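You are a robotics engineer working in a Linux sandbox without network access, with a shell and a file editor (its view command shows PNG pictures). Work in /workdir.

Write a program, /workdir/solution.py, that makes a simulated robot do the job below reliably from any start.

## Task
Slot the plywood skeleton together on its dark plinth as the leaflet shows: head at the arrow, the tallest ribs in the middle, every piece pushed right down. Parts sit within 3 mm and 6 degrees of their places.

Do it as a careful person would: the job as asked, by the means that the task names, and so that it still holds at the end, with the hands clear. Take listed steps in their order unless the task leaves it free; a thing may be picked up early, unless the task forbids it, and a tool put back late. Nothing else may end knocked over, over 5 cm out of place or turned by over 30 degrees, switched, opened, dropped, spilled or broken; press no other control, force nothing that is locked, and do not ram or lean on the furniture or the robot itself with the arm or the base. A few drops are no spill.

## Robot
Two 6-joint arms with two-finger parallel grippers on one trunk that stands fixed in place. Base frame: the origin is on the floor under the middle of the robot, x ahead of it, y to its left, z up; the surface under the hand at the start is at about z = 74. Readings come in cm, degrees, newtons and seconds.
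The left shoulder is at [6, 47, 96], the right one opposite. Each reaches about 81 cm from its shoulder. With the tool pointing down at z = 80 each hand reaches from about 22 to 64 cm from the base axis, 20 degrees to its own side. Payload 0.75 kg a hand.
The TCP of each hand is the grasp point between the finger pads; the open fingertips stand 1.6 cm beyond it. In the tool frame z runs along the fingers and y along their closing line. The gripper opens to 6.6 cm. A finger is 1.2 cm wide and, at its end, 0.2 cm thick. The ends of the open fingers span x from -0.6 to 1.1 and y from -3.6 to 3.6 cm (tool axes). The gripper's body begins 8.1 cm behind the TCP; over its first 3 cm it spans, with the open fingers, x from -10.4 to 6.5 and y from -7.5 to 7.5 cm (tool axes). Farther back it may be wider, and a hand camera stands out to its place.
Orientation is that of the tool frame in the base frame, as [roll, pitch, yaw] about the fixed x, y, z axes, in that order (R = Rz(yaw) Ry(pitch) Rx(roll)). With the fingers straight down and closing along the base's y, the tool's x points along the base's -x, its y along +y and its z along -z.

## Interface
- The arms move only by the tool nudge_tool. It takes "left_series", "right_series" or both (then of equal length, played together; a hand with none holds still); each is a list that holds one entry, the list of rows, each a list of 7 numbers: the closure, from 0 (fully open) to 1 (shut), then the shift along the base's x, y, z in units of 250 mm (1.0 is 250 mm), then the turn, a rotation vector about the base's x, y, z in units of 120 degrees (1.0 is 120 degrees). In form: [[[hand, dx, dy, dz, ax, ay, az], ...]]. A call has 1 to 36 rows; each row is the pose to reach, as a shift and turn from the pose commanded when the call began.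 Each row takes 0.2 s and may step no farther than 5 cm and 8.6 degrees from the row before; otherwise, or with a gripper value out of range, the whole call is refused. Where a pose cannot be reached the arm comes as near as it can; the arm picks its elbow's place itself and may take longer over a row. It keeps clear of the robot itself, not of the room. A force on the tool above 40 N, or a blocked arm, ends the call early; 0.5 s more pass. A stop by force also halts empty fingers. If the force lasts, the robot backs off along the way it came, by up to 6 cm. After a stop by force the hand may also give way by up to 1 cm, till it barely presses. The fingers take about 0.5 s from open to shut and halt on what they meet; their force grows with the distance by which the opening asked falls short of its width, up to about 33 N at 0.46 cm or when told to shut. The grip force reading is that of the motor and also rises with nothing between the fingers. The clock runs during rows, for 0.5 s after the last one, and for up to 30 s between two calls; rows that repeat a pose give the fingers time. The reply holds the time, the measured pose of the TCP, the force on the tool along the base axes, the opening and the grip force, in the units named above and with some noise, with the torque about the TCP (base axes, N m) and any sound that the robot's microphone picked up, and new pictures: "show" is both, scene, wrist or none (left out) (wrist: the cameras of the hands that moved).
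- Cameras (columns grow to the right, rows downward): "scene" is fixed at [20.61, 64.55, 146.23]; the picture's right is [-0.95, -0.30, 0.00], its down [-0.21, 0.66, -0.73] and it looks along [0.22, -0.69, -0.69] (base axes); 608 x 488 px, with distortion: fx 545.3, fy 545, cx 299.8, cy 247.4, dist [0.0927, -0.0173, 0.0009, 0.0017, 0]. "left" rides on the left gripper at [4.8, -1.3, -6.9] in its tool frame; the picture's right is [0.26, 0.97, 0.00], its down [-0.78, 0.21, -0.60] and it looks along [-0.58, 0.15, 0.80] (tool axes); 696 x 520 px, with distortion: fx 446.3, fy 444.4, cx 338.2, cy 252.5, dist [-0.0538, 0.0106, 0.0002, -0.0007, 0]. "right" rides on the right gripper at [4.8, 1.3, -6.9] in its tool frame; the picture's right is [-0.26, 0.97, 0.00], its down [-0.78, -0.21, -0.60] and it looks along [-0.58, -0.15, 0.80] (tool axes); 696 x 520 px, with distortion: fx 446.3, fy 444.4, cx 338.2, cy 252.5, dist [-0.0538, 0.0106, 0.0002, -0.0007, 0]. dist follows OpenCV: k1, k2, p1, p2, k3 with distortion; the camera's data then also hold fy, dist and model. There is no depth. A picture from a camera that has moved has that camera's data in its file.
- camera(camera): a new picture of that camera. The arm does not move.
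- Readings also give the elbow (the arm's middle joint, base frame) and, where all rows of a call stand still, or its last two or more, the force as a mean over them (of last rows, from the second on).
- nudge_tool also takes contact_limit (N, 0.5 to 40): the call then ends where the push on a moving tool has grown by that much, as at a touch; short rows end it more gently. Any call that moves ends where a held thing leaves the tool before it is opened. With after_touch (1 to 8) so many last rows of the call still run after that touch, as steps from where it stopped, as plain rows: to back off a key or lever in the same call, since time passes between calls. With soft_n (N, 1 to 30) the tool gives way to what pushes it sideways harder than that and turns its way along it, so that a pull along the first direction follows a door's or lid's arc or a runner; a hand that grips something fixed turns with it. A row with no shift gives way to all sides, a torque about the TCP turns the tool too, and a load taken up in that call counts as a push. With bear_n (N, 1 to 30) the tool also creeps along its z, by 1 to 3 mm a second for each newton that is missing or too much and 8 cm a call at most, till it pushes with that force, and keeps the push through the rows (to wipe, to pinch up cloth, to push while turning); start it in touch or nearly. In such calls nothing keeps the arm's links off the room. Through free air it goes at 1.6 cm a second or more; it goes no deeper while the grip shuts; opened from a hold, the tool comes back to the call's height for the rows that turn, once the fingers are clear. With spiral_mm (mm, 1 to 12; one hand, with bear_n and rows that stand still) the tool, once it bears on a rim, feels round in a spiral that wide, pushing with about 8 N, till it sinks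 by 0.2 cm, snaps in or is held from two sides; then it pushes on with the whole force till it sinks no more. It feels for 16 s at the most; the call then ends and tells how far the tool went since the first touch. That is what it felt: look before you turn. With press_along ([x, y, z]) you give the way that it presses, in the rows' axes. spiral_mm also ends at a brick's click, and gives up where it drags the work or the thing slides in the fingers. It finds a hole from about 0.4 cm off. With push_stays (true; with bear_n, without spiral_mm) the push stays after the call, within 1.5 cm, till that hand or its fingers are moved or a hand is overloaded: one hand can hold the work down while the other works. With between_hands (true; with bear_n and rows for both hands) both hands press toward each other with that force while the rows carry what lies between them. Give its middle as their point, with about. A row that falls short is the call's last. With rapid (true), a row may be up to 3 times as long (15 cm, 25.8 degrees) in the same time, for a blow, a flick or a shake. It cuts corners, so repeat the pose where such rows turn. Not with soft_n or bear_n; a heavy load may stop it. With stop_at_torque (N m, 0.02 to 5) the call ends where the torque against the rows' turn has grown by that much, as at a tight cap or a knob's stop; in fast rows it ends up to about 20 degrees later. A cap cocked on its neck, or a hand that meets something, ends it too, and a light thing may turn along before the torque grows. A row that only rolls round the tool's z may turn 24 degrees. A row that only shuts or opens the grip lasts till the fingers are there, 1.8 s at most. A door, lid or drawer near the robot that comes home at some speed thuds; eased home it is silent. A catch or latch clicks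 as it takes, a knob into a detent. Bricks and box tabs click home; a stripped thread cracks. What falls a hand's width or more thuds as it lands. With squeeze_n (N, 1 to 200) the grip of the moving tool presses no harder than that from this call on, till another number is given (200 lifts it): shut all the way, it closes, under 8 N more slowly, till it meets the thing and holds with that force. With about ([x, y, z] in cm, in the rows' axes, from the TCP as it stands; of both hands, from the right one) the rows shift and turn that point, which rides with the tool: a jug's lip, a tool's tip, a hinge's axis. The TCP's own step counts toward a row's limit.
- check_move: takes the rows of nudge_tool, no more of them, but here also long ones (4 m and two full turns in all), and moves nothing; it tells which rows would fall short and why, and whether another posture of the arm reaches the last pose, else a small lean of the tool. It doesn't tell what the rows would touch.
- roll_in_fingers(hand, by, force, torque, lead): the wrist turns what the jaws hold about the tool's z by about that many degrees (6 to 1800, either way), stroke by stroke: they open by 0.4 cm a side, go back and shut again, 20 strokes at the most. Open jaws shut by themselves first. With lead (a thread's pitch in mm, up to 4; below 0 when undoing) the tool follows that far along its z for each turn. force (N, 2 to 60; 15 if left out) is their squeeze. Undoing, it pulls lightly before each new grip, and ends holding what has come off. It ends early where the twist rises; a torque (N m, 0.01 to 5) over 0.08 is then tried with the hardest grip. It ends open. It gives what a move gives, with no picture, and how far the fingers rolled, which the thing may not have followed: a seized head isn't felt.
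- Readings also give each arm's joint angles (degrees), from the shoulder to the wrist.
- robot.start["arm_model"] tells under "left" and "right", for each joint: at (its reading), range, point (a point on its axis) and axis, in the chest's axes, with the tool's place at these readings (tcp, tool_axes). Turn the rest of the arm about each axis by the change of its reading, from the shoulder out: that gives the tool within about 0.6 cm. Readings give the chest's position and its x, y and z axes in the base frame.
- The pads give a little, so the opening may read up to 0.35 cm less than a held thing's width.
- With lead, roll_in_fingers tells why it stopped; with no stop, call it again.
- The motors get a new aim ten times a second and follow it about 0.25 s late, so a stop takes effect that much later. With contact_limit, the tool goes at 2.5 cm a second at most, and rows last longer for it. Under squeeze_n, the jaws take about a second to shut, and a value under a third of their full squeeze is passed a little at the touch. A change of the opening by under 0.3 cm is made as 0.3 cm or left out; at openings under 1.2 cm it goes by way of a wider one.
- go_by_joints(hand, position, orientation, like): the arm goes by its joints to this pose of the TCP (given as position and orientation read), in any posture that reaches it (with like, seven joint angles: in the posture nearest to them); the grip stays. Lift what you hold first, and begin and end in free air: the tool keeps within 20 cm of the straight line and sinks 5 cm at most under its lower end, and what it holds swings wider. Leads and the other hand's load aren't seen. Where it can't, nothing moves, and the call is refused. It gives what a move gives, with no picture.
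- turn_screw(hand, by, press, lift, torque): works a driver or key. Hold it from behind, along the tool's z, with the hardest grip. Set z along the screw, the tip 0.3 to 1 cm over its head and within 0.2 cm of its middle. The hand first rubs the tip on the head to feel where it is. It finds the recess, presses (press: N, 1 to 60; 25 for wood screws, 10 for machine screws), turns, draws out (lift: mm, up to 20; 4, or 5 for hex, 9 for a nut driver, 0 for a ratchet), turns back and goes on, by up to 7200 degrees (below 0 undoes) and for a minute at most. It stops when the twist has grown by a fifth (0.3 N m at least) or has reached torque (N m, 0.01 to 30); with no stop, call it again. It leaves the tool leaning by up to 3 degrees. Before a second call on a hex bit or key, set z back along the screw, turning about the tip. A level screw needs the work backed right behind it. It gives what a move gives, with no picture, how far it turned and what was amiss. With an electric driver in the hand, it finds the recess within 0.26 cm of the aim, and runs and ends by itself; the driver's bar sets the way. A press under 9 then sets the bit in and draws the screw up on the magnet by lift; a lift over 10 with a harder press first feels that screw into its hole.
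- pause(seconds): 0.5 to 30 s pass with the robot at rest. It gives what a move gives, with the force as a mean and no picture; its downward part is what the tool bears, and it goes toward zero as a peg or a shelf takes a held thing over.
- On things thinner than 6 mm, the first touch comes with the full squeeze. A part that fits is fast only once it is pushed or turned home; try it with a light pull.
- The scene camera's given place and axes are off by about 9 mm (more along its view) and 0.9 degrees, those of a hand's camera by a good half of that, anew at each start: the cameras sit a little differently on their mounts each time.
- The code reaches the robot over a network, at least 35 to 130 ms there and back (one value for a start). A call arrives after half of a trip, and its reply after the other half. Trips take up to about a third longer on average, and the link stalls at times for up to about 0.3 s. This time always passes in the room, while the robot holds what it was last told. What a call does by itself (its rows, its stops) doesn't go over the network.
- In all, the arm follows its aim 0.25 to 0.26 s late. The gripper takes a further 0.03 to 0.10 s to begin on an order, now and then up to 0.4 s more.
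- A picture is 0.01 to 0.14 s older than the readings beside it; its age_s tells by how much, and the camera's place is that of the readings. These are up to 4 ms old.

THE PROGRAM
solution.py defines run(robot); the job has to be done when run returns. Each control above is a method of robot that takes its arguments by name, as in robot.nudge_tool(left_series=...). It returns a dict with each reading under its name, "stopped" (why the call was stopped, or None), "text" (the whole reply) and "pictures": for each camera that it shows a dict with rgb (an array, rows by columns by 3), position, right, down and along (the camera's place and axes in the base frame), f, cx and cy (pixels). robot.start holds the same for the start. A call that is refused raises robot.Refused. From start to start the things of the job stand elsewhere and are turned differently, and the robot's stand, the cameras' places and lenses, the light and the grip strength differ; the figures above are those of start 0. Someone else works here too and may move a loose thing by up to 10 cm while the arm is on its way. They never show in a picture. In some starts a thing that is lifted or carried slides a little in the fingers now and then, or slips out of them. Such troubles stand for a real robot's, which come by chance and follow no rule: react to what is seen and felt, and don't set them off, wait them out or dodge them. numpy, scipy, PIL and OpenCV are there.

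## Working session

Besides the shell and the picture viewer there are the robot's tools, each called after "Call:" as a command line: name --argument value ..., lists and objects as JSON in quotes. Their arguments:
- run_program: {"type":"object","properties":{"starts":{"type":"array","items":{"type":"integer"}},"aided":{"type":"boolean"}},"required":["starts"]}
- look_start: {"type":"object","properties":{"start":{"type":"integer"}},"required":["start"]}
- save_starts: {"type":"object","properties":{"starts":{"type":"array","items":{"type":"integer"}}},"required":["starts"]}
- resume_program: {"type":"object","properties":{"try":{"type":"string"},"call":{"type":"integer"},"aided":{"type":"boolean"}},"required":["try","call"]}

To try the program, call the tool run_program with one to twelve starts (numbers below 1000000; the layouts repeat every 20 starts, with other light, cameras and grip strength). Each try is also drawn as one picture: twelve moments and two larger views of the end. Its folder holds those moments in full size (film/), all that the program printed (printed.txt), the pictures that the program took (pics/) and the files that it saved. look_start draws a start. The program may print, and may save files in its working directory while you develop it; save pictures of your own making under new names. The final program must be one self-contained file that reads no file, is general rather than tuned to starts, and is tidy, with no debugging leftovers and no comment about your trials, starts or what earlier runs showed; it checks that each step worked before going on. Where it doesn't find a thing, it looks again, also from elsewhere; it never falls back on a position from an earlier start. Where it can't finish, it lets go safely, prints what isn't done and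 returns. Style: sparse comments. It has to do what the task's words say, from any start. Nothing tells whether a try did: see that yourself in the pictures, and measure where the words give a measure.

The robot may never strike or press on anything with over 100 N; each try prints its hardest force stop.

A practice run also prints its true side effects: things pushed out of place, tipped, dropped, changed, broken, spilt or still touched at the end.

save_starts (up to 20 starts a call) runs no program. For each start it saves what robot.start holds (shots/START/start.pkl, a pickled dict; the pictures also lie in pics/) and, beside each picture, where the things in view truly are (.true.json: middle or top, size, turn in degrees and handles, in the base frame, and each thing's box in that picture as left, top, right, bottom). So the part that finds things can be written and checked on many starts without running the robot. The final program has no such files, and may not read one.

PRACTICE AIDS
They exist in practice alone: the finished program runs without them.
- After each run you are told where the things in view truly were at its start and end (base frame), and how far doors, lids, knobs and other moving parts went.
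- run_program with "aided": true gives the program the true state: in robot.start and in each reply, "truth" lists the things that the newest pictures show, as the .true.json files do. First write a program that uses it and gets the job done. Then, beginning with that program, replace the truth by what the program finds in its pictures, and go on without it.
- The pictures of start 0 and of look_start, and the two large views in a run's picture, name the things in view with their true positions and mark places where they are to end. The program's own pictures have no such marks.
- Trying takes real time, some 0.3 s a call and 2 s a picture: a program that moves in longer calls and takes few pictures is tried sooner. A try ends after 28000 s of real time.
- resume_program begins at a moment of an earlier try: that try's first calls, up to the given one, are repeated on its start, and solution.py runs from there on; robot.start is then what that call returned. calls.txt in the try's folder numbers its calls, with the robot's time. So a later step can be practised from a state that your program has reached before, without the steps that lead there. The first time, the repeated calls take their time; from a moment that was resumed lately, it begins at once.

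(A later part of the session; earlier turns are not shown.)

```bash
cd /workdir; cat src/j_job.py
```

```text
# ---------------------------------------------------------------- the job

# Places of the left hand for a look over the table, with heading and tilt; the right hand mirrors them.
SURVEY = [((36, 12, 101), -30, -5), ((19, 12, 102), -15, 8), ((19, 32, 102), -15, 8), ((33, 44, 102), -100, 10),
          ((50, 26, 98), -100, 5)]
TRIES = 10


class Job:
    def __init__(self, robot):
        self.world = world = World(robot)
        self.plinth, self.holder = world.add('plinth', plinth()), world.add('holder', holder())
        self.leaflet = world.add('leaflet', leaflet())
        self.racks = [world.add('rack', rack(7)) for _ in range(2)]
        self.steps = leaflet_steps(self.plinth)
        self.places = [place for step in self.steps for place in step]
        self.parts = [world.add(place.name, SHAPES[place.name]) for place in self.places]
        self.spine = next(part for part in self.parts if part.name == 'backbone')
        self.random = np.random.default_rng(0)
        for arm in world.arms:
            world.look(arm, robot.start['pictures'][arm.side])

    def loose(self):
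        return [part for part in self.parts if all(place.part is not part for place in self.places)]

    def due(self):
        """The free places of the leaflet's first unfinished step."""
        return next(filter(None, ([place for place in step if not place.part] for step in self.steps)), [])

    def missing(self):
        return [part for part in self.parts if not part.parent]

    def grooves(self, part):
        return free_grooves(part, [self.holder] if part is self.spine else self.racks)

    def look_from(self, arm, poses, stray):
        views = []
        park(self.world.other(arm))
        for T in poses if not arm.load() else ():
            T = moved(T, self.random.uniform(-1, 1, 6) * (4, 6, 1, 0, 0, 15) * stray)
            if arm.reach(T) is not None:
                travel(arm, T)
                arm.open()
                views.append(self.world.look(arm))
        return views

    def look_round(self, stray):
        return [view for arm in self.world.arms for view in self.look_from(
            arm, [hand_at((x, y * arm.sign, z), yaw * arm.sign, tilt) for (x, y, z), yaw, tilt in SURVEY], stray)]

    def look_along(self, body, stray):
        T = body.pose()
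        arm = min(self.world.arms, key=lambda arm: arm.stretch(T))
        poses = [looking_at(arm, apply(T, (0, end * body.shape.width / 4, 3)), heading(T) + way * 60, 58, 29)
                 for way, end in ((1, 1), (1, -1), (-1, -1), (-1, 1))]
        return self.look_from(arm, poses, stray / 2)

    def take_stock(self, stray):
        """Finds out where everything is."""
        world, loose = self.world, self.loose()
        views = self.look_round(stray)
        for part in loose:
            part.parent = part.parent if part.parent in world.arms else None
        if not (still_there(world, views, self.plinth) or find_plinth(world, views, self.plinth)):
            raise Trouble('the plinth was not found')
        for body in self.racks:
            body.parent = body.parent if still_there(world, views, body) else None
        if not all(body.parent or find_rack(world, views, body) for body in self.racks):
            raise Trouble('a rack was not found')
        if self.spine in loose and not self.spine.parent:
            self.spine.attach(self.holder, shift(z=self.holder.shape.floor), IN_GROOVE)
            if not confirm(world, views, self.holder, holder_places(world, views), [self.spine]):
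                self.spine.parent = None
        if not self.leaflet.parent:
            confirm(world, views, self.leaflet, leaflet_places(world, views), [self.leaflet])
        refit(world, views, [body for body in world.known() if body is not self.leaflet])
        self.check(views)
        self.find_seated(views)
        if self.missing():
            views += [view for body in self.racks[::-1] for view in self.look_along(body, stray)]
        while self.missing():
            racked = [part for part in self.loose() if part.parent in (None, *self.racks) and part is not self.spine]
            if racked:
                name_parts(world, views, self.racks, racked)
            if self.missing():
                self.find_fallen(views)

    def find_fallen(self, views):
        """Finds one fallen piece, which may hide others."""
        for part in self.missing():
            if find_stray(self.world, views, part, self.plinth.local()[:3, 3]):
                for place in self.due():
                    if place.name == part.name and place.takes(part):
                        place.fill(part)
                return
        raise Trouble(f'the {self.missing()[0].name} was not found')

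    def find_seated(self, views):
        """Looks for pieces at the places that are due, where one may have been let go."""
        for place in self.due():
            part = next((part for part in self.missing() if part.name == place.name), None)
            poses = [raised(place.pose(), lift) for lift in (0, 1)]
            if part and find_at(self.world, views, part, self.plinth, poses, SEATED * 2) and place.takes(part):
                place.fill(part)

    def check(self, views):
        """Gives the places whose pieces do not sit, and vacates those that bear nothing."""
        filled = [place for place in self.places if place.part]
        for place in filled:
            place.part.loosen(SEATED, pose(place.seat))
        gone = refit(self.world, views, self.plinth.family())
        faults = [place for place in filled if place.part in gone or not place.takes(place.part)]
        for place in faults[::-1]:
            if not any(other.part and place in other.supports for other in self.places):
                part = place.part
                place.vacate()
                part.parent = None if part in gone else part.parent
        return faults

    def put_back(self):
        """Sets what the hands hold into a free groove."""
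        for arm in self.world.arms:
            if not arm.load() and not arm.opening:
                arm.jaws(arm.gap + 1)
        for arm in self.world.arms:
            if part := arm.load():
                try:
                    arm.jaws(0)
                    some = [place for place in self.grooves(part) if self.random.random() < 0.7 or part is self.spine]
                    move = best_move(arm, part, None, some, [present_grip(arm)])
                    Fitting(move or hand_over(arm, [self.grooves(part)[:4]])).run()
                except Trouble as trouble:
                    print(f'Trouble while putting back: {trouble}.')

    def empty_hands(self):
        for _ in range(2):
            self.put_back()
        for arm in self.world.arms:
            if arm.load():
                lay_down(arm)
                raise Trouble(f'the {arm.side} arm had to lay its piece down')

    def retrieve(self, part, places):
        choices = [places, self.grooves(part)[:4]]
        if not (move := best_lift(part, choices)):
            raise Trouble(f'no arm can pick up the {part.name} as it lies')
        move.arm.failed.append(move)
        pick(move)
        Fitting(hand_over(move.arm, choices)).run()

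    def bring(self, places):
        """Brings a piece to one of the places; a fallen one may get only as far as a groove."""
        parts = [part for part in self.loose() if part.name == places[0].name]
        fallen = [part for part in parts if part.parent is self.world.table]
        moves = plan(self.world, fallen or parts, places, self.grooves)
        if fallen and not moves:
            self.retrieve(fallen[0], places)
        elif not moves:
            raise Trouble(f'no arm can bring the {places[0].name} to its place')
        for move in moves:
            move.arm.failed.append(move)
            pick(move)
            Fitting(move).run()
            move.arm.failed.remove(move)

    def build(self):
        while places := self.due():
            in_the_way = self.spine.parent is self.world.table and not places[0].supports
            self.bring(self.grooves(self.spine) if in_the_way else places)

    def inspect(self):
        views = []
        for arm in self.world.arms:
            park(self.world.other(arm))
            poses = []
            for x in (-11, 11):
                frame = self.plinth.pose() @ shift(x, 0, 7) @ turn(z=90)
                poses += take_vantage(arm, vantages(arm, frame, [self.plinth.family()], unlike=poses * 2))
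                views.append(self.world.look(arm))
        return self.check(views)

    def work(self):
        """Gives what is left undone, if anything."""
        for attempt in range(TRIES):
            try:
                self.put_back()
                try:
                    self.take_stock(attempt > 0)
                finally:
                    self.empty_hands()
                self.build()
                faults = self.inspect()
                if not self.due():
                    return ', '.join(f'the {place.name} does not sit right' for place in faults)
            except Trouble as trouble:
                print(f'Trouble: {trouble}.')
        unfitted = ', '.join(place.name for place in self.places if not place.part)
        return f'still to be fitted: {unfitted}' if unfitted else 'the skeleton could not be checked'

    def leave(self):
        for step in (self.empty_hands, *(lambda arm=arm: park(arm) for arm in self.world.arms)):
            try:
                step()
            except Trouble as trouble:
                print(f'Trouble while leaving: {trouble}.')


def run(robot):
    job = Job(robot)
    undone = job.work()
    job.leave()
    print(f'Not done: {undone}.' if undone else 'The skeleton is complete.')
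```

```bash
cd /workdir; cat src/h_plan.py
```

```text
# ---------------------------------------------------------------- places and grips

LEAN = 10


class Place:
    """Where a piece is to sit on a base. It first meets something `lead` above that, near its point `seat`."""

    def __init__(self, name, base, nominal, seat, lead, supports=()):
        self.name, self.base, self.nominal, self.lead, self.supports = name, base, nominal, lead, supports
        self.seat, self.part = np.array([0, 0, seat]), None
        self.overhangs = bool(supports) and abs(nominal[0, 3]) > 9
        self.play = 2.0 if base.name != 'plinth' else 0.0
        self.slant = (0, 0) if supports else (-0.28, LEAN)

    def pose(self):
        shifts = []
        for support in self.supports:
            joint = apply(inv(support.nominal) @ self.nominal, self.seat) * (1, 0, 1)
            shifts.append(apply(support.part.offset(self.base), joint) - apply(support.nominal, joint))
        return self.base.pose() @ pose(np.mean(shifts or [np.zeros(3)], 0)) @ self.nominal

    def side(self, arm):
        T = self.pose()
        return np.sign(T[:3, 1] @ (arm.pivots[1] - T[:3, 3]))

    def above(self, side, lift, aside=0.0, lean=0.0):
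        """The piece's pose on its way in, shifted and leaning toward that side."""
        return self.pose() @ shift(0, side * aside, lift) @ about((0, side * PLY / 2, 0), turn(x=-side * lean))

    def fill(self, part):
        """Takes the piece to sit here. From the backbone on, the skeleton's pieces go with one another."""
        parent = self.supports[0].part if len(self.supports) == 1 else self.base
        along = shift(np.clip(self.error(part)[0], -self.play, self.play))
        self.part = part.attach(parent, inv(parent.pose()) @ self.pose() @ along, SEATED * 1.5, pose(self.seat))
        for legs in self.supports if len(self.supports) == 2 else ():
            legs.part.attach(part, inv(part.pose()) @ legs.part.pose(), SEATED, shift(z=5.5))

    def vacate(self):
        for body in self.part.family()[::-1]:
            body.attach(self.base, body.offset(self.base), SEATED)
        self.part = None

    def error(self, part):
        return untwist(about(-self.seat, inv(self.pose()) @ part.pose()))

    def takes(self, part):
        error = self.error(part)
        across = np.hypot(max(abs(error[0]) - self.play, 0), error[1])
        return abs(error[2]) < 0.3 and across < 0.35 and abs(error[3:]).max() < 7 + 2 * self.play


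def leaflet_steps(base):
    def across(name, x, z, seat, lead, supports=()):
        return Place(name, base, shift(x, 0, z) @ turn(z=90), seat, lead, supports)

    legs = [across('pair of legs', x, 0.5, 0, 0.9) for x in (-9, 9)]
    spine = [Place('backbone', base, shift(z=5), 1, 2.6, legs)]
    ribs = [[across(name, way * x, 4, 3.6, 2.8, spine) for way in (-1, 1)] for name, x in zip(RIBS, (1, 3, 5, 7))]
    tails = [across('tail bone', x, z, 1.5, 2.8, spine) for x, z in ((14, 4.2), (11.6, 5.2))]
    neck = [across('neck crosspiece', -13.4, 7.2, 1.4, 2.4, spine)]
    skulls = [Place('skull half', base, shift(-13.4, y, 7.6), 1.4, 2.4, neck) for y in (-1.4, 1.4)]
    return [legs, spine, *ribs, tails[:1], tails[1:], neck, skulls]


def free_grooves(part, racks):
    middle = (part.shape.outline[:, 0].max() + part.shape.outline[:, 0].min()) / 2
    places = []
    for rack in racks:
        shape = rack.shape
        taken = [body.local()[1, 3] for body in part.world.bodies if body.parent is rack and body is not part]
        poses = [shift(0, y, shape.floor) @ turn(z=yaw) @ shift(-middle)
                 for y in shape.grooves if all(abs(y - other) > 1 for other in taken)
                 for yaw in (0, 180)[:1 + (part.name not in SYMMETRIC)]]
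        places += [Place(part.name, rack, T, 0, shape.top - shape.floor) for T in poses]
    return sorted(places, key=lambda place: abs(place.pose()[1, 3]))


# Spots to grip, in the piece's plane: x, z, the width across its edges (0: by its faces) and a cost.
SPOTS = {name: [(1.5, 3.6, 0, 0.8), (0, height - 1.3, 0, 1)] +
         [(0, max(height - 3.5, 6.4), 1.42, 0), (0, height - 1.7, 1.35, 0.7)] * (height > 8)
         for name, height in RIBS.items()}
SPOTS.update({'pair of legs': [(0, 4.2, 0, 0), (1.8, 4.2, 0, 0.6)],
              'backbone': [(x, z, 0, (x / 6) ** 2 + cost)
                           for x in range(-6, 7, 2) for z, cost in ((2.05, 0), (2.45, 3))],
              'tail bone': [(0, 3.1, 0, 0), (1.1, 1, 0, 0.8)],
              'neck crosspiece': [(0, 1.4, 5, 3), (1.5, 1.2, 0, 0), (0, 2, 0, 3)],
              'skull half': [(-1.3, 2, 0, 0), (-0.3, 2.7, 0, 0.6), (-2.9, 1.9, 0, 1.5), (0.9, 2, 0, 3)]})
# Further spots for a fallen piece: the same, and the slope of the closing line.
PINCHES = {name: [(0, 1.8, 5.6, 0.3, 0), (0, min(height - 1, 6.4), 1.42, 0, 0)] for name, height in RIBS.items()}
PINCHES.update({'pair of legs': [(3.25, 2.35, 1.5, 0, 6), (2.1, 4.4, 2.3, 1, 55)],
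                'backbone': [(x, 1.8, 3.6, abs(x) / 6, 90) for x in range(-8, 9, 2)] +
                            [(x, 1.6, 0, abs(x) / 10, 0) for x in (-10, -8, 8, 10)],
                'tail bone': [(0, 1.3, 4.2, 0, 0), (0.15, 1.45, 3.4, 1, -37)],
                'neck crosspiece': [(0, 1.7, 5, 0, 0)],
                'skull half': [(-1.05, 1.76, 3.52, 0, 90)]})


class Grip:
    """The hand's pose in the piece's frame, and the side from which it comes.

    A leaning hand turns the piece square to its pads.
    """

    def __init__(self, held, width, cost, lean=0, away=(0, 0, 1)):
        self.held, self.local, self.width, self.cost, self.away = held, held @ turn(x=lean), width, cost, np.array(away)
        self.opening, self.release = min(width + 1.3 + abs(lean) / 20, OPEN), width + 0.65

    def backed(self, distance):
        return pose(self.away * distance) @ self.local


def present_grip(arm):
    return Grip(inv(arm.load().local()), arm.gap, 0)


def upright_grips(name):
    leans = range(-25, 26, 5) if name == 'backbone' else (0,)
    for (x, z, width, cost), yaw, tilt, lean in itertools.product(SPOTS[name], (0, 180), range(-40, 61, 5), leans):
        for side in (1, -1) if name in SYMMETRIC and x else (1,):
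            held = hand_at((side * x, 0, z), yaw + 90 * (width > 0), tilt)
            yield Grip(held, width or PLY, cost + (tilt / 45) ** 2 + 0.7 * (tilt < 0) + (lean / 7) ** 2, lean)


def loose_grips(name):
    """Grips from all sides. A pinch reaches a little past the far face, so that the tips come down on the table."""
    spots = [(*spot, 0) for spot in SPOTS[name] if not spot[2]] + PINCHES[name]
    for (x, z, width, cost, slope), yaw, tilt in itertools.product(spots, (0, 180), range(-180, 180, 15)):
        for side in (1, -1) if name in SYMMETRIC and x else (1,):
            held = shift(side * x, 0, z) @ turn(y=-side * slope) @ hand_at((0, 0, 0), yaw + 90 * (width > 0), tilt)
            held[1, 3] = np.sign(held[1, 2]) * (0.55 - 0.5 * abs(held[1, 0])) * (width > 0)
            yield Grip(held, width or PLY, min(cost, 1), away=-held[:3, 2])


class Move:
    """One arm takes a piece with a grip and brings it to a place, perhaps turned round."""

    def __init__(self, arm, part, grip, place, flip, cost):
        self.arm, self.part, self.grip, self.place, self.flip, self.cost = arm, part, grip, place, flip, cost


def grudge(arm, part, grip):
    """A cost for what this arm has lately tried in vain."""
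    return sum(0.3 + 0.7 * (norm(offset(old.grip.held, grip.held) * np.repeat((1, 0.08), 3)) < 1)
               for old in arm.failed[-5:] if old.part.name == part.name)


def best_move(arm, part, start, places, grips, room=None):
    """The cheapest way for the arm to bring the piece to one of the places, from the start pose or from its hand."""
    flips = [np.eye(4)] + [turn(z=180)] * (part.name in SYMMETRIC)
    targets = [(place, flip, [place.pose() @ flip, place.above(place.side(arm), place.lead + 1.2, *place.slant) @ flip])
               for place in places for flip in flips]
    options = []
    for grip in grips:
        first = [start @ grip.backed(h) for h in (0, 2.5) if start is not None]
        far, basic = max(map(arm.stretch, first), default=0), grip.cost + grudge(arm, part, grip)
        for place, flip, target in targets if far < LONGEST + 2 else ():
            second = [T @ grip.held for T in target]
            stretch = max(far, *map(arm.stretch, second))
            way = second[0][:3, 3] - arm.pivots[1]
            easy = hand_at(way, np.arctan2(way[1], way[0]) / RAD, 20)
            if stretch < LONGEST + 2:
                twisted = max(norm(offset(easy, T)[3:]) for T in first[:1] + second[:1])
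                cost = basic + ramp(stretch, 54, 62) ** 2 * 1.5 + (twisted / 130) ** 2
                options.append((Move(arm, part, grip, place, flip, cost), first, second))
    empty, best, seen = Room(arm, [part], alone=True), None, {}
    room = room or Room(arm, alone=True, moved={part: start} if start is not None else {})
    for move, first, second in sorted(options, key=lambda option: option[0].cost):
        limit = best.cost if best else 20
        if move.cost > limit:
            break
        if move.grip not in seen:
            cloud = arm.cloud(move.grip.opening, False)
            free = min((room.clearance(T, cloud, 0.6) for T in first), default=0.6)
            seen[move.grip] = free if free > 0.2 and all(room.admits(T) for T in first) else -1
        free = seen[move.grip]
        if free > 0.2:
            cloud = np.vstack([arm.cloud(gap, False) for gap in (move.grip.width, move.grip.release)])
            free = min(free, *(empty.clearance(T, cloud, 0.6) for T in second))
        move.cost += 2 * (0.6 - free) + 10 * max(0.25 - free, 0)
        if free > -0.15 and move.cost < limit and all(empty.admits(T) for T in second):
            best = move
    return best


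def plan(world, parts, places, grooves):
    """The moves that bring one of the pieces to one of the places, by way of a free groove if need be."""
    def direct(part, start):
        moves = (best_move(arm, part, start, places, upright_grips(part.name)) for arm in world.arms)
        return [move for move in moves if move]

    plans = [[move] for part in parts for move in direct(part, part.pose())]
    for part in parts if min([moves[0].cost for moves in plans], default=9) > 2.8 else ():
        for groove in grooves(part)[:6]:
            for last in direct(part, groove.pose()):
                first = best_move(world.other(last.arm), part, part.pose(), [groove], upright_grips(part.name))
                plans += [[first, last]] if first else []
    return min(plans, key=lambda moves: sum(move.cost + 1 for move in moves), default=[])


def best_offer(giver, part, grip, choices, enough=8):
    """A pose in which to hold the piece out, and the other arm's move from there to one of the lists of places."""
    taker, local, random = giver.world.other(giver), inv(grip.held), np.random.default_rng(len(giver.failed))
    offers = [hand_at(random.normal((36, 0, 99), (3, 4, 2)), -giver.sign * yaw, tilt) @ turn(z=roll)
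              for yaw, tilt, roll in random.uniform((20, 15, -180), (140, 75, 180), (500, 3))]
    offers.sort(key=lambda T: (T @ local)[:3, 2] @ (0, giver.sign, -1.2))
    own, hand, found = Room(giver, [part], alone=True), giver.cloud(grip.width, False), []
    cloud = np.r_[hand, apply(local, part.shape.points)]
    offers = (T for T in offers if own.clearance(T, cloud) > 3 and own.admits(T) and own.admits(T @ shift(z=-5)))
    for T in itertools.islice(offers, 5 * enough):
        room = Room(taker, alone=True, moved={part: T @ local})
        room.avoid(giver, [giver.reach(T)], 0.4, hand)
        for detour, places in enumerate(choices):
            if move := best_move(taker, part, T @ local, places, upright_grips(part.name), room):
                move.cost += 2 * detour
                found.append((T, move))
        if len(found) >= enough * len(choices):
            break
    return min(found, key=lambda offer: offer[1].cost, default=None)


def best_lift(part, choices):
    """The cheapest way to pick up a fallen piece as it lies, such that it can be handed over."""
    moves, best = [], (99, None)
    for arm in part.world.arms:
        room = Room(arm, alone=True)
        for grip in loose_grips(part.name):
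            poses = [part.pose() @ grip.backed(h) for h in (0.7, 2.5, 5)]
            if (steep := -poses[0][2, 2]) > 0.55 and all(map(room.admits, poses)):
                free = min(room.clearance(T, arm.cloud(grip.opening), 0.4) for T in poses)
                strain = ramp(arm.stretch(poses[1]), 54, 62)
                cost = grip.cost + grudge(arm, part, grip) + 4 * (1.4 - steep - free) + strain
                moves += [Move(arm, part, grip, None, None, cost)] if free > 0.12 else []
    for move in sorted(moves, key=lambda move: move.cost)[:16]:
        if move.cost < best[0] and (offer := best_offer(move.arm, part, move.grip, choices, 2)):
            best = min(best, (move.cost + 0.3 * offer[1].cost, move), key=lambda item: item[0])
    return best[1]
```

```bash
cd /workdir; cat src/f_find.py
```

```text
# ---------------------------------------------------------------- finding things

CELL = 0.4
GRID_X, GRID_Y = np.arange(14, 82, CELL), np.arange(-60, 60, CELL)
CORNER = np.array([GRID_X[0], GRID_Y[0], 0])
ON_TABLE = np.array([1, 1, 0.01, 0.03, 0.03, 3.0])
IN_GROOVE = np.array([0.35, 0.04, 0.01, 1.2, 0.2, 0.6])
NUDGED = np.array([0.15, 0.15, 0.005, 0.02, 0.02, 0.7])
SEATED = np.array([0.06, 0.06, 0.15, 1.5, 1.2, 1.5])
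FALLEN = np.array([0.25, 0.3, 0.25, 5, 4, 5])


def recalled(world, views):
    """Yields the views, each with the arms as they stood when it was taken."""
    now = world.reply
    try:
        for view in views:
            world.read(view.reply)
            yield view
    finally:
        world.read(now)


def mosaic(world, views, colours, height):
    """How much each spot at that height above the table shows one of the colours."""
    total, count = 0.4 * 0.05, 0.05
    for view in recalled(world, views):
        shade = np.max([view.colours[colour] for colour in colours], 0)
        camera = inv(world.table.pose()) @ view.arm.camera.pose()
        value, seen = view.plan(shade, camera, GRID_X[:, None], GRID_Y, height)
        total, count = total + value * seen, count + seen
    return (total / count).astype(np.float32)


def best_places(layers, count, yaws):
    """Matches layers of (map, [(polygon, weight)]) at all places; gives scores with poses on the table."""
    reach = int(max(norm(polygon, axis=1).max() for _, areas in layers for polygon, _ in areas) / CELL) + 1
    scores = []
    for yaw in yaws:
        score = 0
        for shade, areas in layers:
            kernel = np.zeros((2 * reach + 1,) * 2, np.float32)
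            for polygon, weight in areas:
                mask = np.zeros(kernel.shape, np.uint8)
                corners = (np.array(polygon) @ rot((0, 0, yaw))[:2, :2].T / CELL + reach)[:, ::-1]
                cv2.fillPoly(mask, [np.round(corners * 16).astype(np.int32)], 1, shift=4)
                kernel += mask * np.float32(weight / mask.sum())
            score = score + cv2.filter2D(shade, -1, kernel, borderType=cv2.BORDER_CONSTANT)
        scores.append(score)
    scores, places = np.array(scores), []
    for _ in range(count):
        k, i, j = np.unravel_index(scores.argmax(), scores.shape)
        places.append((scores[k, i, j], shift(GRID_X[i], GRID_Y[j]) @ turn(z=yaws[k])))
        scores[abs((yaws - yaws[k] + 180) % 360 - 180) < 25, max(i - 6, 0):i + 7, max(j - 6, 0):j + 7] = -9
    return places


def framed(width, depth):
    """A filled rectangle that counts for a match, in a frame that counts against it."""
    sides = [(rectangle(k * (width / 2 + 0.7), 0, 1, depth), -0.2) for k in (1, -1)]
    sides += [(rectangle(0, k * (depth / 2 + 0.7), width, 1), -0.2) for k in (1, -1)]
    return [(rectangle(0, 0, width - 0.4, depth - 0.4), 1)] + sides


def plinth_places(world, views):
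    yaws = np.arange(0, 360, 4)
    layers = [(mosaic(world, views, ['brown'], 1.4), framed(22.4, 10.8)),
              (mosaic(world, views, ['white'], 1.4), [(rectangle(-4.2, -4, 6.4, 1.6), 0.5)])]
    return best_places(layers, 2, yaws)


def rack_places(world, views, body):
    shade = mosaic(world, views, ['grey', 'wood'], body.shape.top)
    grid = np.stack(np.broadcast_arrays(GRID_X[:, None], GRID_Y, 0), -1)
    shade[GRID_X < 20] = 0
    for other in world.known():
        if other.name == 'rack':
            extent = other.shape.length / 2, other.shape.width / 2, 9
            shade[(abs(apply(inv(other.local()), grid)) < extent).all(2)] = 0
    return best_places([(shade, framed(body.shape.length, body.shape.width))], 6, np.arange(-90, 90, 3))


def leaflet_places(world, views):
    areas = [(rectangle(2, 0, 3.6, 41), 1), (rectangle(-2, 0, 3.6, 41), -1)]
    areas += [(rectangle(1, y, 2, 3), -0.2) for y in (-23, 23)]
    return best_places([(mosaic(world, views, ['white'], 0), areas)], 2, np.arange(-60, 61, 3))


def holder_places(world, views):
    def stripe(x0, x1, weight):
        lanes = (0, 1), (2.5, -0.25), (-2.5, -0.25)
        return [(rectangle((x0 + x1) / 2, y, x1 - x0, 0.5), weight * share) for y, share in lanes]

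    upper = stripe(-15, 10, 1) + stripe(13, 18, -0.2) + stripe(-20, -16.5, -0.2)
    lower = stripe(8, 16, 0.4) + stripe(-18, -13, -0.2)
    layers = [(mosaic(world, views, ['wood'], z), areas) for z, areas in ((3.8, upper), (1.5, lower))]
    return best_places(layers, 4, np.arange(0, 360, 3))


def shown(view, shape, T):
    """A measure of how much of the shape is in the picture."""
    u = view.pixels(apply(inv(view.arm.camera.pose()) @ T, shape.points))
    return np.mean(view.inside(u) & view.at(view.free, u)) * np.ptp(u, axis=0).max() ** 0.3


def confirm(world, views, body, places, fitted, sigma=1.0, least=0.55):
    """Puts the body at that one of the places where its edges fit best."""
    def fit(place):
        body.attach(world.table, place, ON_TABLE * (sigma, sigma, 1, 1, 1, sigma))
        return sum(share or 0 for view in recalled(world, views) for share in world.observe(view, fitted).values())

    before, best, every = world.snapshot(), (least, None), views
    for _, place in places:
        if any(other.parent is world.table and other is not body and other.shape.colour != 'wood' and
               other.shape.distance(apply(inv(other.local()) @ place, [(0, 0, 1)]), 2) < 2 for other in world.bodies):
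            continue
        views = best_views(world, every, fitted[0].shape, world.table.pose() @ place @ fitted[0].offset(body), 3)
        score = fit(place) / len(views)
        if score > best[0]:
            best = score, world.snapshot()
        world.restore(before)
    if best[1]:
        world.restore(best[1])
    return bool(best[1])


def best_views(world, views, shape, T, count):
    ranks = [shown(view, shape, T) for view in recalled(world, views)]
    return [views[i] for i in np.argsort(ranks)[::-1][:count]]


def mean_share(shares, unseen):
    return np.mean([share for share in shares if share is not None] or unseen)


def refit(world, views, bodies):
    """Fits the bodies in all the views; gives those that do not fit where they should show."""
    shares = [world.observe(view, bodies) for view in recalled(world, views)]
    return [body for body in bodies if mean_share((found[body] for found in shares), 1) < 0.3]


def still_there(world, views, body):
    if body.parent:
        body.loosen(NUDGED * 2)
    return bool(body.parent) and not refit(world, best_views(world, views, body.shape, body.pose(), 4), [body])


def weigh(world, views, part):
    """Fits the piece; gives how many of its edge points show and how many are missing."""
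    counts = np.zeros(2)
    for view in recalled(world, views):
        world.observe(view, [part], 0.4)
        counts += world.evidence(view, part, part.shape)
    return counts


def find_at(world, views, part, base, poses, sigma):
    """Puts the piece on the base at that one of the poses where its edges fit best, if they fit anywhere."""
    before, best = world.snapshot(), (25, None)
    for T in poses:
        part.attach(base, inv(base.pose()) @ T, sigma, shift(z=part.shape.height / 2))
        near = best_views(world, views, part.shape, T, 6)
        if weigh(world, near, part) @ (1, -0.5) > 0:
            best = max(best, (weigh(world, near, part) @ (1, -2), world.snapshot()), key=lambda item: item[0])
        world.restore(before)
    if best[1]:
        world.restore(best[1])
    return bool(best[1])


def stray_wood(world, views):
    """For each cell of the space over the table: toward 1 if it shows wood that nothing known explains, -1 if empty."""
    cells = np.stack(np.meshgrid(GRID_X, GRID_Y, np.arange(0, 18, CELL), indexing='ij'), -1)
    scene, full, empty = world.known(), *np.zeros((2, *cells.shape[:3]))
    explains = np.array([body.shape.colour in ('wood', 'white') for body in scene] + [False] * 7, np.uint8)
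    for view in recalled(world, views):
        world.draw(view, scene)
        fresh = 1 - cv2.dilate(explains[view.item], np.ones((7, 7)))
        to_camera = inv(view.arm.camera.pose()) @ world.table.pose()
        for i, slab in enumerate(cells):
            C = apply(to_camera, slab)
            u = view.pixels(C)
            shows = view.inside(u) & view.at(view.free, u) & (C[..., 2] > 3)
            shows &= view.at(view.near, u) * (C[..., 2] - 0.4) < 1
            wood = view.at(view.colours['wood'], u)
            full[i] += shows * wood * view.at(fresh, u)
            empty[i] += shows * (1 - wood) * 2
    return (full - empty) / (full + empty + 1)


def stray_poses(wood, cells, shape, flat):
    """The poses near these cells, flat on the table or any, at which the piece fills wood and has none round it."""
    random, outline = np.random.default_rng(0), np.float32(shape.outline)
    spots = random.uniform(outline.min(0) - 1.5, outline.max(0) + 1.5, (3000, 2))
    depth = np.array([cv2.pointPolygonTest(outline, tuple(spot), True) for spot in spots])
    inner, outer = (np.insert(spots[chosen][:70], 1, 0, 1) for chosen in (depth > 0.1, abs(depth + 0.7) < 0.3))
    outer[::3] = inner[::3] + (0, 1.6, 0) * random.choice((1, -1), (24, 1))
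    middle = inner.mean(0)
    spots = np.r_[inner, outer] - middle

    def score(R, t):
        P = spots @ np.swapaxes(R, -1, -2) + t[..., None, :]
        values = map_coordinates(wood, np.moveaxis(P - CORNER, -1, 0) / CELL, order=1, cval=-1)
        return values[..., :70].mean(-1) - np.maximum(values[..., 70:], -0.5).mean(-1)

    def best(R, t, count, alike):
        chosen, order = [], np.argsort(-score(R, t))
        while len(order) and len(chosen) < count:
            chosen.append(i := order[0])
            order = order[(norm(t[order] - t[i], axis=1) > 2) | (norm(R[order] - R[i], axis=(1, 2)) > alike)]
        return R[chosen], t[chosen]

    along = np.subtract(*random.normal(random.choice(cells, (2, 20000)), 0.3)) * (1, 1, not flat)
    normal = np.cross(along, random.standard_normal(along.shape) * (1, 1, not flat))
    R = np.stack([along, normal, np.cross(along, normal)], 2)
    R = R / norm(R, axis=1)[:, None] @ rot((0, 90 * np.ptp(outline, axis=0).argmax(), 0))
    t = random.choice(cells, len(R)) - np.einsum('nij,nj->ni', R, random.choice(spots[:70], len(R)))
    t[:, 2] = PLY / 2 if flat else t[:, 2]
    R, t = best(R, t, 30 if flat else 60, 0.9)
    for width in np.geomspace(0.5, 0.04, 16):
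        turns, steps = random.standard_normal((2, len(R), 80, 3)) * width * (np.arange(80) > 0)[:, None]
        if flat:
            turns[..., :2] = steps[..., 2] = 0
        turns = Rotation.from_rotvec(turns.reshape(-1, 3) / spots.std() / 3).as_matrix().reshape(-1, 80, 3, 3)
        R, t = turns @ R[:, None], t[:, None] + steps
        chosen = range(len(R)), score(R, t).argmax(1)
        R, t = R[chosen], t[chosen]
    return [pose(p, M) @ pose(-middle) for M, p in zip(*best(R, t, 4 if flat else 8, 0.4))]


def find_stray(world, views, part, near):
    """Tries a fallen piece in each clump of unexplained wood, in the order of their distance from a point."""
    wood = stray_wood(world, views)
    labels = label(wood > 0.45)[0]
    clumps = [np.argwhere(labels == k) * CELL + CORNER for k in np.flatnonzero(np.bincount(labels.ravel()) > 20)[1:]]
    for cells in sorted(clumps, key=lambda cells: norm(cells.mean(0) - near))[:8]:
        poses = [world.table.pose() @ T for flat in (True, False) for T in stray_poses(wood, cells, part.shape, flat)]
        if find_at(world, views, part, world.table, poses, FALLEN):
            return True
    return False


def name_parts(world, views, racks, parts):
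    """Matches the pieces to the outlines that stand in the racks' grooves."""
    x, z = np.meshgrid(np.arange(-5, 5, 0.2), np.arange(1.3, 13, 0.2))
    grooves = [(rack, shift(0, y, rack.shape.floor)) for rack in racks for y in rack.shape.grooves]
    wood = [[] for _ in grooves]
    for view in recalled(world, views):
        for found, (rack, local) in zip(wood, grooves):
            value, seen = view.plan(view.colours['wood'], inv(rack.pose() @ local) @ view.arm.camera.pose(), x, 0, z)
            found.append(np.where(seen, value, 0.8))
    wood = [np.sort(found, 0)[:2].mean(0) - 0.5 for found in wood]

    def mask(name, way, along):
        corners = (SHAPES[name].outline * (way, 1) + (along + 5, -1.3)) / 0.2
        return cv2.fillPoly(np.zeros(x.shape, np.uint8), [np.round(corners * 16).astype(np.int32)], 1, shift=4)

    def stand(part, g, s):
        (rack, local), (way, along) = grooves[g], stands[s]
        part.attach(rack, local @ shift(along) @ turn(z=180 * (way < 0)), IN_GROOVE)

    names = np.array([part.name for part in parts])
    stands = [(way, along) for way in (1, -1) for along in np.arange(-2.4, 2.5, 0.2)]
    scores = {name: np.einsum('gij,sij->gs', wood, [mask(name, *s) for s in stands]) for name in sorted(set(names))}
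    table = np.array([scores[name].max(1) for name in names])
    tenants = {g: parts[k] for g, k in zip(*linear_sum_assignment(-table.T))}
    for g, part in tenants.items():
        stand(part, g, scores[part.name][g].argmax())
    refit(world, views, list(tenants.values()))

    # The outlines overlap, so the likelier names are then weighed by their edges.
    before, votes, ways = world.snapshot(), np.full(table.shape, -999.0), {}
    for g, part in tenants.items():
        best = best_views(world, views, part.shape, part.pose(), 5)
        for name in (name for name in scores if name == part.name or scores[name][g].max() > table[:, g].max() - 60):
            part.shape = SHAPES[name]
            halves = np.arange(len(stands)).reshape(2, -1)[:1 + (name not in SYMMETRIC)]
            for s in (half[scores[name][g, half].argmax()] for half in halves):
                stand(part, g, s)
                ways[name, g] = max(ways.get((name, g), (-999, 0)), (weigh(world, best, part) @ (1, -1), s))
                votes[names == name, g] = ways[name, g][0]
                world.restore(before)
        part.shape = SHAPES[part.name]
    for part in parts:
        part.parent = None
    for g, k in zip(*linear_sum_assignment(-np.maximum(votes, 0).T)):
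        if votes[k, g] > 0:
            stand(parts[k], g, ways[names[k], g][1])
    refit(world, views, [part for part in parts if part.parent])


def face_arrow(world, views, body):
    """Turns the plinth round if its white arrow shows at the other end."""
    inner = np.array([[4, 1, 1], [2, 2, 2], [1, 3, 2], [1, 2, 3]]) @ np.array(ARROW) / 6
    contrast = 0
    for view in recalled(world, views):
        camera = inv(body.pose()) @ view.arm.camera.pose()
        for way in (1, -1):
            white, seen = view.plan(view.colours['white'], camera, *(way * inner.T), 1.4)
            contrast += way * (white * seen).sum()
    if contrast < 0:
        body.attach(world.table, body.local() @ turn(z=180), ON_TABLE * 0.3)
    return abs(contrast) > 1.5


def find_plinth(world, views, body):
    """Finds the plinth in one view, then brings the others into line with it, which calibrates the arms."""
    found = [(plinth_places(world, [view]), view) for view in views]
    before, best = world.snapshot(), (0.5, None)
    for places, first in sorted(found, key=lambda item: -item[0][0][0])[:4]:
        if confirm(world, [first], body, places, [body], 3, 0.85):
            shares = {}
            for least in (0.88, 0.88, 0.7):
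                ranked = best_views(world, views, body.shape, body.pose(), len(views))
                rest = [view for view in ranked if not shares.get(view)]
                shares.update({view: world.observe(view, [body], least)[body] for view in recalled(world, rest)})
            score = min(mean_share((share for view, share in shares.items() if view.arm is arm), 0)
                        for arm in {view.arm for view in views})
            best = max(best, (score, world.snapshot()), key=lambda item: item[0])
        world.restore(before)
        if best[0] > 0.85:
            break
    if best[1]:
        world.restore(best[1])
    return bool(best[1]) and face_arrow(world, views, body)


def find_rack(world, views, body):
    """Finds a rack, and then how far it extends."""
    body.shape = rack(7)
    if not confirm(world, views, body, rack_places(world, views, body), [body]):
        return False
    options = [(rack(7), shift(y=3.6 * k)) for k in (-1, 0, 1)]
    options += [(rack(8), shift(y=3.6 * k)) for k in (-1.5, -0.5, 0.5, 1.5)]
    scores = np.zeros(len(options))
    for view in recalled(world, views):
        if world.observe(view, [body])[body]:
            scores += [world.evidence(view, body, *option) @ (1, -1) for option in options]
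    body.shape, local = options[scores.argmax()]
    body.attach(world.table, body.local() @ local, ON_TABLE * 0.2)
    return True
```

```bash
cd /workdir; cat src/a_geo.py src/b_shapes.py
```

```text
"""Slots the plywood skeleton together on its plinth.

One Kalman filter holds the arms' calibration and the pose of every thing; it is fed by
fitting the things' edges to the hand cameras' pictures. Lengths are in cm, angles in degrees.
"""
import heapq
import itertools

import cv2
import numpy as np
from scipy.ndimage import label, map_coordinates
from scipy.optimize import linear_sum_assignment
from scipy.spatial import ConvexHull, cKDTree
from scipy.spatial.transform import Rotation

RAD = np.pi / 180
norm = np.linalg.norm


class Trouble(Exception):
    """A step did not work."""


# ---------------------------------------------------------------- poses

def rot(v):
    return cv2.Rodrigues(np.array(v, float) * RAD)[0]


def rotvec(R):
    return Rotation.from_matrix(R).as_rotvec() / RAD


def pose(p=(0, 0, 0), R=None):
    T = np.eye(4)
    T[:3, 3] = p
    if R is not None:
        T[:3, :3] = R
    return T


def shift(x=0.0, y=0.0, z=0.0):
    return pose((x, y, z))


def turn(x=0.0, y=0.0, z=0.0):
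    return pose(R=rot((x, y, z)))


def inv(T):
    return pose(-T[:3, :3].T @ T[:3, 3], T[:3, :3].T)


def about(point, T):
    return pose(point) @ T @ inv(pose(point))


def raised(T, height):
    return shift(z=height) @ T


def apply(T, points):
    return np.asarray(points) @ T[:3, :3].T + T[:3, 3]


def twist(d):
    return pose(d[:3], rot(d[3:]))


def untwist(T):
    return np.r_[T[:3, 3], rotvec(T[:3, :3])]


def offset(A, B):
    """Shift and turn from A to B along the base's axes."""
    return np.r_[B[:3, 3] - A[:3, 3], rotvec(B[:3, :3] @ A[:3, :3].T)]


def moved(T, d):
    return pose(T[:3, 3] + d[:3], rot(d[3:]) @ T[:3, :3])


def adjoint(T):
    R, A = T[:3, :3], np.zeros((6, 6))
    A[:3, :3] = A[3:, 3:] = R
    A[:3, 3:] = np.cross(T[:3, 3], R.T).T * RAD
    return A


def heading(T):
    return np.arctan2(T[1, 0], T[0, 0]) / RAD


def ramp(x, zero, one):
    return np.clip((x - zero) / (one - zero), 0, 1)


# ---------------------------------------------------------------- shapes

PLY, GROOVE = 0.6, 0.73
FLAT, UPRIGHT, ACROSS = (0, 1, 2), (0, 2, 1), (1, 2, 0)


class Shape:
    """Faces to draw, edges to fit, slabs to keep clear of and points to test."""

    def __init__(self, colour):
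        self.colour = colour
        self.faces, self.slabs = [], []
        self.edges, self.points = np.zeros((0, 4, 3)), np.zeros((0, 3))

    def edge(self, a, b, n1, n2):
        self.edges = np.r_[self.edges, [[a, b, n1, n2]]]
        return self

    def prism(self, outline, low, high, axes):
        outline, M = np.array(outline, float), np.eye(3)[list(axes)]
        A, B = (np.c_[outline, np.full(len(outline), h)] @ M for h in (low, high))
        d = np.roll(outline, -1, 0) - outline
        N = np.c_[d[:, 1], -d[:, 0], 0 * d[:, 0]] @ M / norm(d, axis=1)[:, None]
        N *= np.sign(cv2.contourArea(outline.astype(np.float32), True))
        self.faces += [(A, -M[2]), (B, M[2])]
        self.slabs.append((outline, low, high, M))
        for i, j in zip(range(len(A)), np.roll(range(len(A)), -1)):
            self.faces.append((np.array([A[i], A[j], B[j], B[i]]), N[i]))
            self.edge(A[i], A[j], N[i], -M[2]).edge(B[i], B[j], N[i], M[2])
            if N[i] @ N[i - 1] < 0.9:
                self.edge(A[i], B[i], N[i], N[i - 1])
            line = np.linspace(A[i] + B[i], A[j] + B[j], int(norm(d[i]) / 0.9) + 1, endpoint=False)
            self.points = np.r_[self.points, line / 2]
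        return self

    def mark(self, outline, height, axes, side=1):
        M = np.eye(3)[list(axes)]
        A = np.c_[np.array(outline, float), np.full(len(outline), height)] @ M
        self.faces.append((A + side * 0.004 * M[2], side * M[2]))
        for a, b in zip(A, np.roll(A, -1, 0)):
            self.edge(a, b, side * M[2], side * M[2])
        return self

    def hull(self, corners, spacing):
        corners = np.array(corners, float)
        hull = ConvexHull(corners)
        rims, insides = [corners], []
        for simplex, plane in zip(hull.simplices, hull.equations):
            a, b, c = corners[simplex]
            self.faces.append((corners[simplex], plane[:3]))
            rims += [np.linspace(p, q, 25) for p, q in ((a, b), (b, c), (c, a))]
            insides += [np.linspace(p, c, 25) for p in np.linspace(a, b, 25)]
        points = np.vstack(rims + insides)
        self.points = np.r_[self.points, points[np.unique(np.round(points / spacing), axis=0, return_index=True)[1]]]
        return self

    def distance(self, points, within):
        """Least signed distance of the points, counted up to `within`."""
        least = within
        for outline, low, high, M in self.slabs:
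            P = points @ M.T
            P = P[((P > np.r_[outline.min(0), low] - within) & (P < np.r_[outline.max(0), high] + within)).all(1)]
            if len(P):
                d, r = np.roll(outline, -1, 0) - outline, P[:, None, :2] - outline
                t = np.clip((r * d).sum(2) / (d * d).sum(1), 0, 1)
                flat = norm(r - t[..., None] * d, axis=2).min(1)
                left = (d[:, 0] * r[..., 1] - d[:, 1] * r[..., 0]) * d[:, 1] > 0
                crossed = ((r[..., 1] >= 0) != (r[..., 1] >= d[:, 1])) & left
                flat[crossed.sum(1) % 2 == 1] *= -1
                deep = np.maximum(low - P[:, 2], P[:, 2] - high)
                outside = (flat > 0) & (deep > 0)
                least = min(least, np.where(outside, np.hypot(flat, deep), np.maximum(flat, deep)).min())
        return least


def rectangle(x, y, width, depth):
    return [(x + a * width / 2, y + b * depth / 2) for a, b in ((-1, -1), (1, -1), (1, 1), (-1, 1))]


def box(x, y, z):
    return list(itertools.product(x, y, z))


def plate(outline):
    shape = Shape('wood').prism(outline, -PLY / 2, PLY / 2, UPRIGHT)
    shape.outline = np.array(outline, float)
    shape.height = shape.outline[:, 1].max()
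    return shape


def mirrored(half):
    return plate(half + [(-x, z) for x, z in reversed(half)])


def notch(x, floor, first, second, way):
    rise = 0.22 * np.sign(first - floor)
    return [(x - way * 0.49, first), (x - way * 0.315, first - rise), (x - way * 0.315, floor),
            (x + way * 0.315, floor), (x + way * 0.315, second - rise), (x + way * 0.49, second)]


def rib(height):
    return mirrored([(0.315, 3.6), (0.315, 2.2), (0.6, 1.8), (1.3, 2.2), (1.8, 1.6), (1.9, 0), (2.4, 0), (2.8, 1.8),
                     (2.6, 3.6), (1.6, 5), (0.75, 5.6), (0.65, height - 0.4), (0.35, height)])


def backbone():
    outline = [(-15.2, 4.6), (-15.4, 3.2), (-12.6, 2.2), (-10.6, 0)] + notch(-9, 1, 0, 0, 1) + notch(9, 1, 0, 0, 1)
    outline += [(10.4, 0), (17.6, -0.9), (17.8, -0.3)]
    outline += notch(14, 0.7, 1.55, 1.97, -1) + notch(11.6, 1.7, 2.52, 3.02, -1) + [(9.8, 3.6)]
    for x in range(7, -8, -2):
        outline += notch(x, 2.6, 3.6, 3.6, -1)
    return plate(outline + [(-10.4, 3.6), (-12, 4.6)] + notch(-13.4, 3.6, 4.6, 4.6, -1))


def skull():
    shape = plate([(-3.7, 0), (-0.55, 0), (-0.315, 0.3), (-0.315, 1.4), (0.315, 1.4), (0.315, 0.3), (0.55, 0), (1.4, 0),
                   (2.1, 1.2), (1.8, 2.8), (0.4, 3.6), (-1.5, 3.5), (-3.4, 2.8), (-4.4, 2.1), (-4.4, 1.4), (-3.8, 1),
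                   (-3.5, 1.5), (-3.1, 1.1), (-2.8, 1.5), (-1.8, 1.1), (-3.8, 0.5)])
    eye = [(-0.8 + 0.4 * np.cos(a), 2.5 + 0.4 * np.sin(a)) for a in np.arange(10) * np.pi / 5]
    return shape.mark(eye, PLY / 2, UPRIGHT).mark(eye, -PLY / 2, UPRIGHT, -1)


def plinth():
    shape = Shape('brown').prism(rectangle(0, 0, 22.4, 10.8), 0, 1.4, FLAT)
    shape.edges = shape.edges[shape.edges[:, :2, 2].min(1) > 1]  # a dark band makes the lower edges unreliable
    for x, y in itertools.product((-9, 9), (-3.4, 3.4)):
        shape.mark(rectangle(x, y, 0.64, 1.42), 1.4, FLAT)
    return shape.mark(ARROW, 1.4, FLAT)


def grooved(length, width, top, floor, grooves):
    outline = [(-width / 2, top), (-width / 2, 0), (width / 2, 0), (width / 2, top)]
    for y in grooves[::-1]:
        outline += [(y + GROOVE / 2, top), (y + GROOVE / 2, floor), (y - GROOVE / 2, floor), (y - GROOVE / 2, top)]
    shape = Shape('grey').prism(outline, -length / 2, length / 2, ACROSS)
    shape.length, shape.width, shape.top, shape.floor, shape.grooves = length, width, top, floor, grooves
    return shape


def rack(count):
    return grooved(9.6, count * 3.6 - 0.4, 1.35, 0.5, (np.arange(count) - (count - 1) / 2) * 3.6)


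def holder():
    return grooved(14, 4, 2.3, 1.2, [0])


def leaflet():
    return Shape('white').prism([(0, 0), (20, 0), (17, 29.5)], -21, 21, UPRIGHT)


def trunk():
    shape = Shape('black').prism(rectangle(0, 0, 36, 120), 60, 85.3, FLAT)
    return shape.prism(rectangle(6, 47, 17, 19), 85, 100, FLAT).prism(rectangle(6, -47, 17, 19), 85, 100, FLAT)


def finger(side):
    """In the hand's frame: its origin lies between the fingertips and its z runs along the fingers."""
    def section(back, x0, x1, y0, y1):
        return box((x0, x1), (side * y0, side * y1), [-back])

    middle = section(5, -2.4, 1.55, 0.5, 2.35)
    shape = Shape('black').hull(section(0, -0.47, 0.5, 0, 0.2) + middle, 0.6)
    shape.hull(middle + section(6.5, -3.3, 2.3, 0.6, 2.9) + section(9.6, -3.4, 2, 0.7, 2.9), 0.9)
    shape.rim = np.array([[(0.512, 0.203, -0.02), (1.113, 1.487, -3.02)], [(0.462, 0, 0.005), (-0.469, -0.013, -0.015)],
                          [(-0.469, -0.013, -0.015), (-1.922, 0.387, -4.02)]]) * (1, side, 1)
    return shape


def palm(side):
    shape = Shape('black')
    for low, high in PALM:
        shape.hull(box(*zip(low, high)), 1.5)
    lens = box(np.linspace(4, 6.2, 4), np.linspace(-0.2, -2.5, 4) * side, np.linspace(-10.4, -8, 3))
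    shape.points = np.r_[shape.points, lens]
    return shape


PALM = np.array([[(-3.9, -7.5, -13), (2.1, 7.5, -9.4)], [(-3.2, -2.2, -23), (2, 2.2, -13)],
                 [(-10.8, -2.6, -16), (-3, 2.6, -11)]])
TRUNK = trunk()
ARROW = [(-7.4, -4), (-5.15, -4.92), (-5.15, -3.08)]
RIBS = {'tallest rib': 12.4, 'tall rib': 10.6, 'short rib': 8.8, 'shortest rib': 7.0}
SHAPES = {name: rib(height) for name, height in RIBS.items()}
SHAPES.update({
    'pair of legs': mirrored([(1.2, 3.8), (2.4, 2.8), (2.7, 0.9), (2.7, 0.2), (2.85, 0), (3.95, 0), (4.1, 0.2),
                              (4.1, 0.9), (4.7, 0.9), (4.5, 1.5), (4, 1.9), (3.9, 3.7), (3, 5.3), (1.6, 6.1),
                              (1.4, 7.1), (0.5, 7.1), (0.315, 6.8), (0.315, 5.5)]),
    'tail bone': mirrored([(0.315, 1.5), (0.315, 0.4), (0.6, 0), (1.3, 0), (2.1, 1.3), (0.65, 2.9), (0.4, 4.1)]),
    'neck crosspiece': mirrored([(0.315, 1.4), (0.315, 0.3), (0.55, 0), (2, 0), (2.5, 0.8), (2.5, 2.8), (1.87, 2.8),
                                 (1.715, 2.6), (1.715, 1.8), (1.085, 1.8), (1.085, 2.6), (0.93, 2.8)]),
    'skull half': skull(),
    'backbone': backbone()})
SYMMETRIC = set(SHAPES) - {'backbone', 'skull half'}
```

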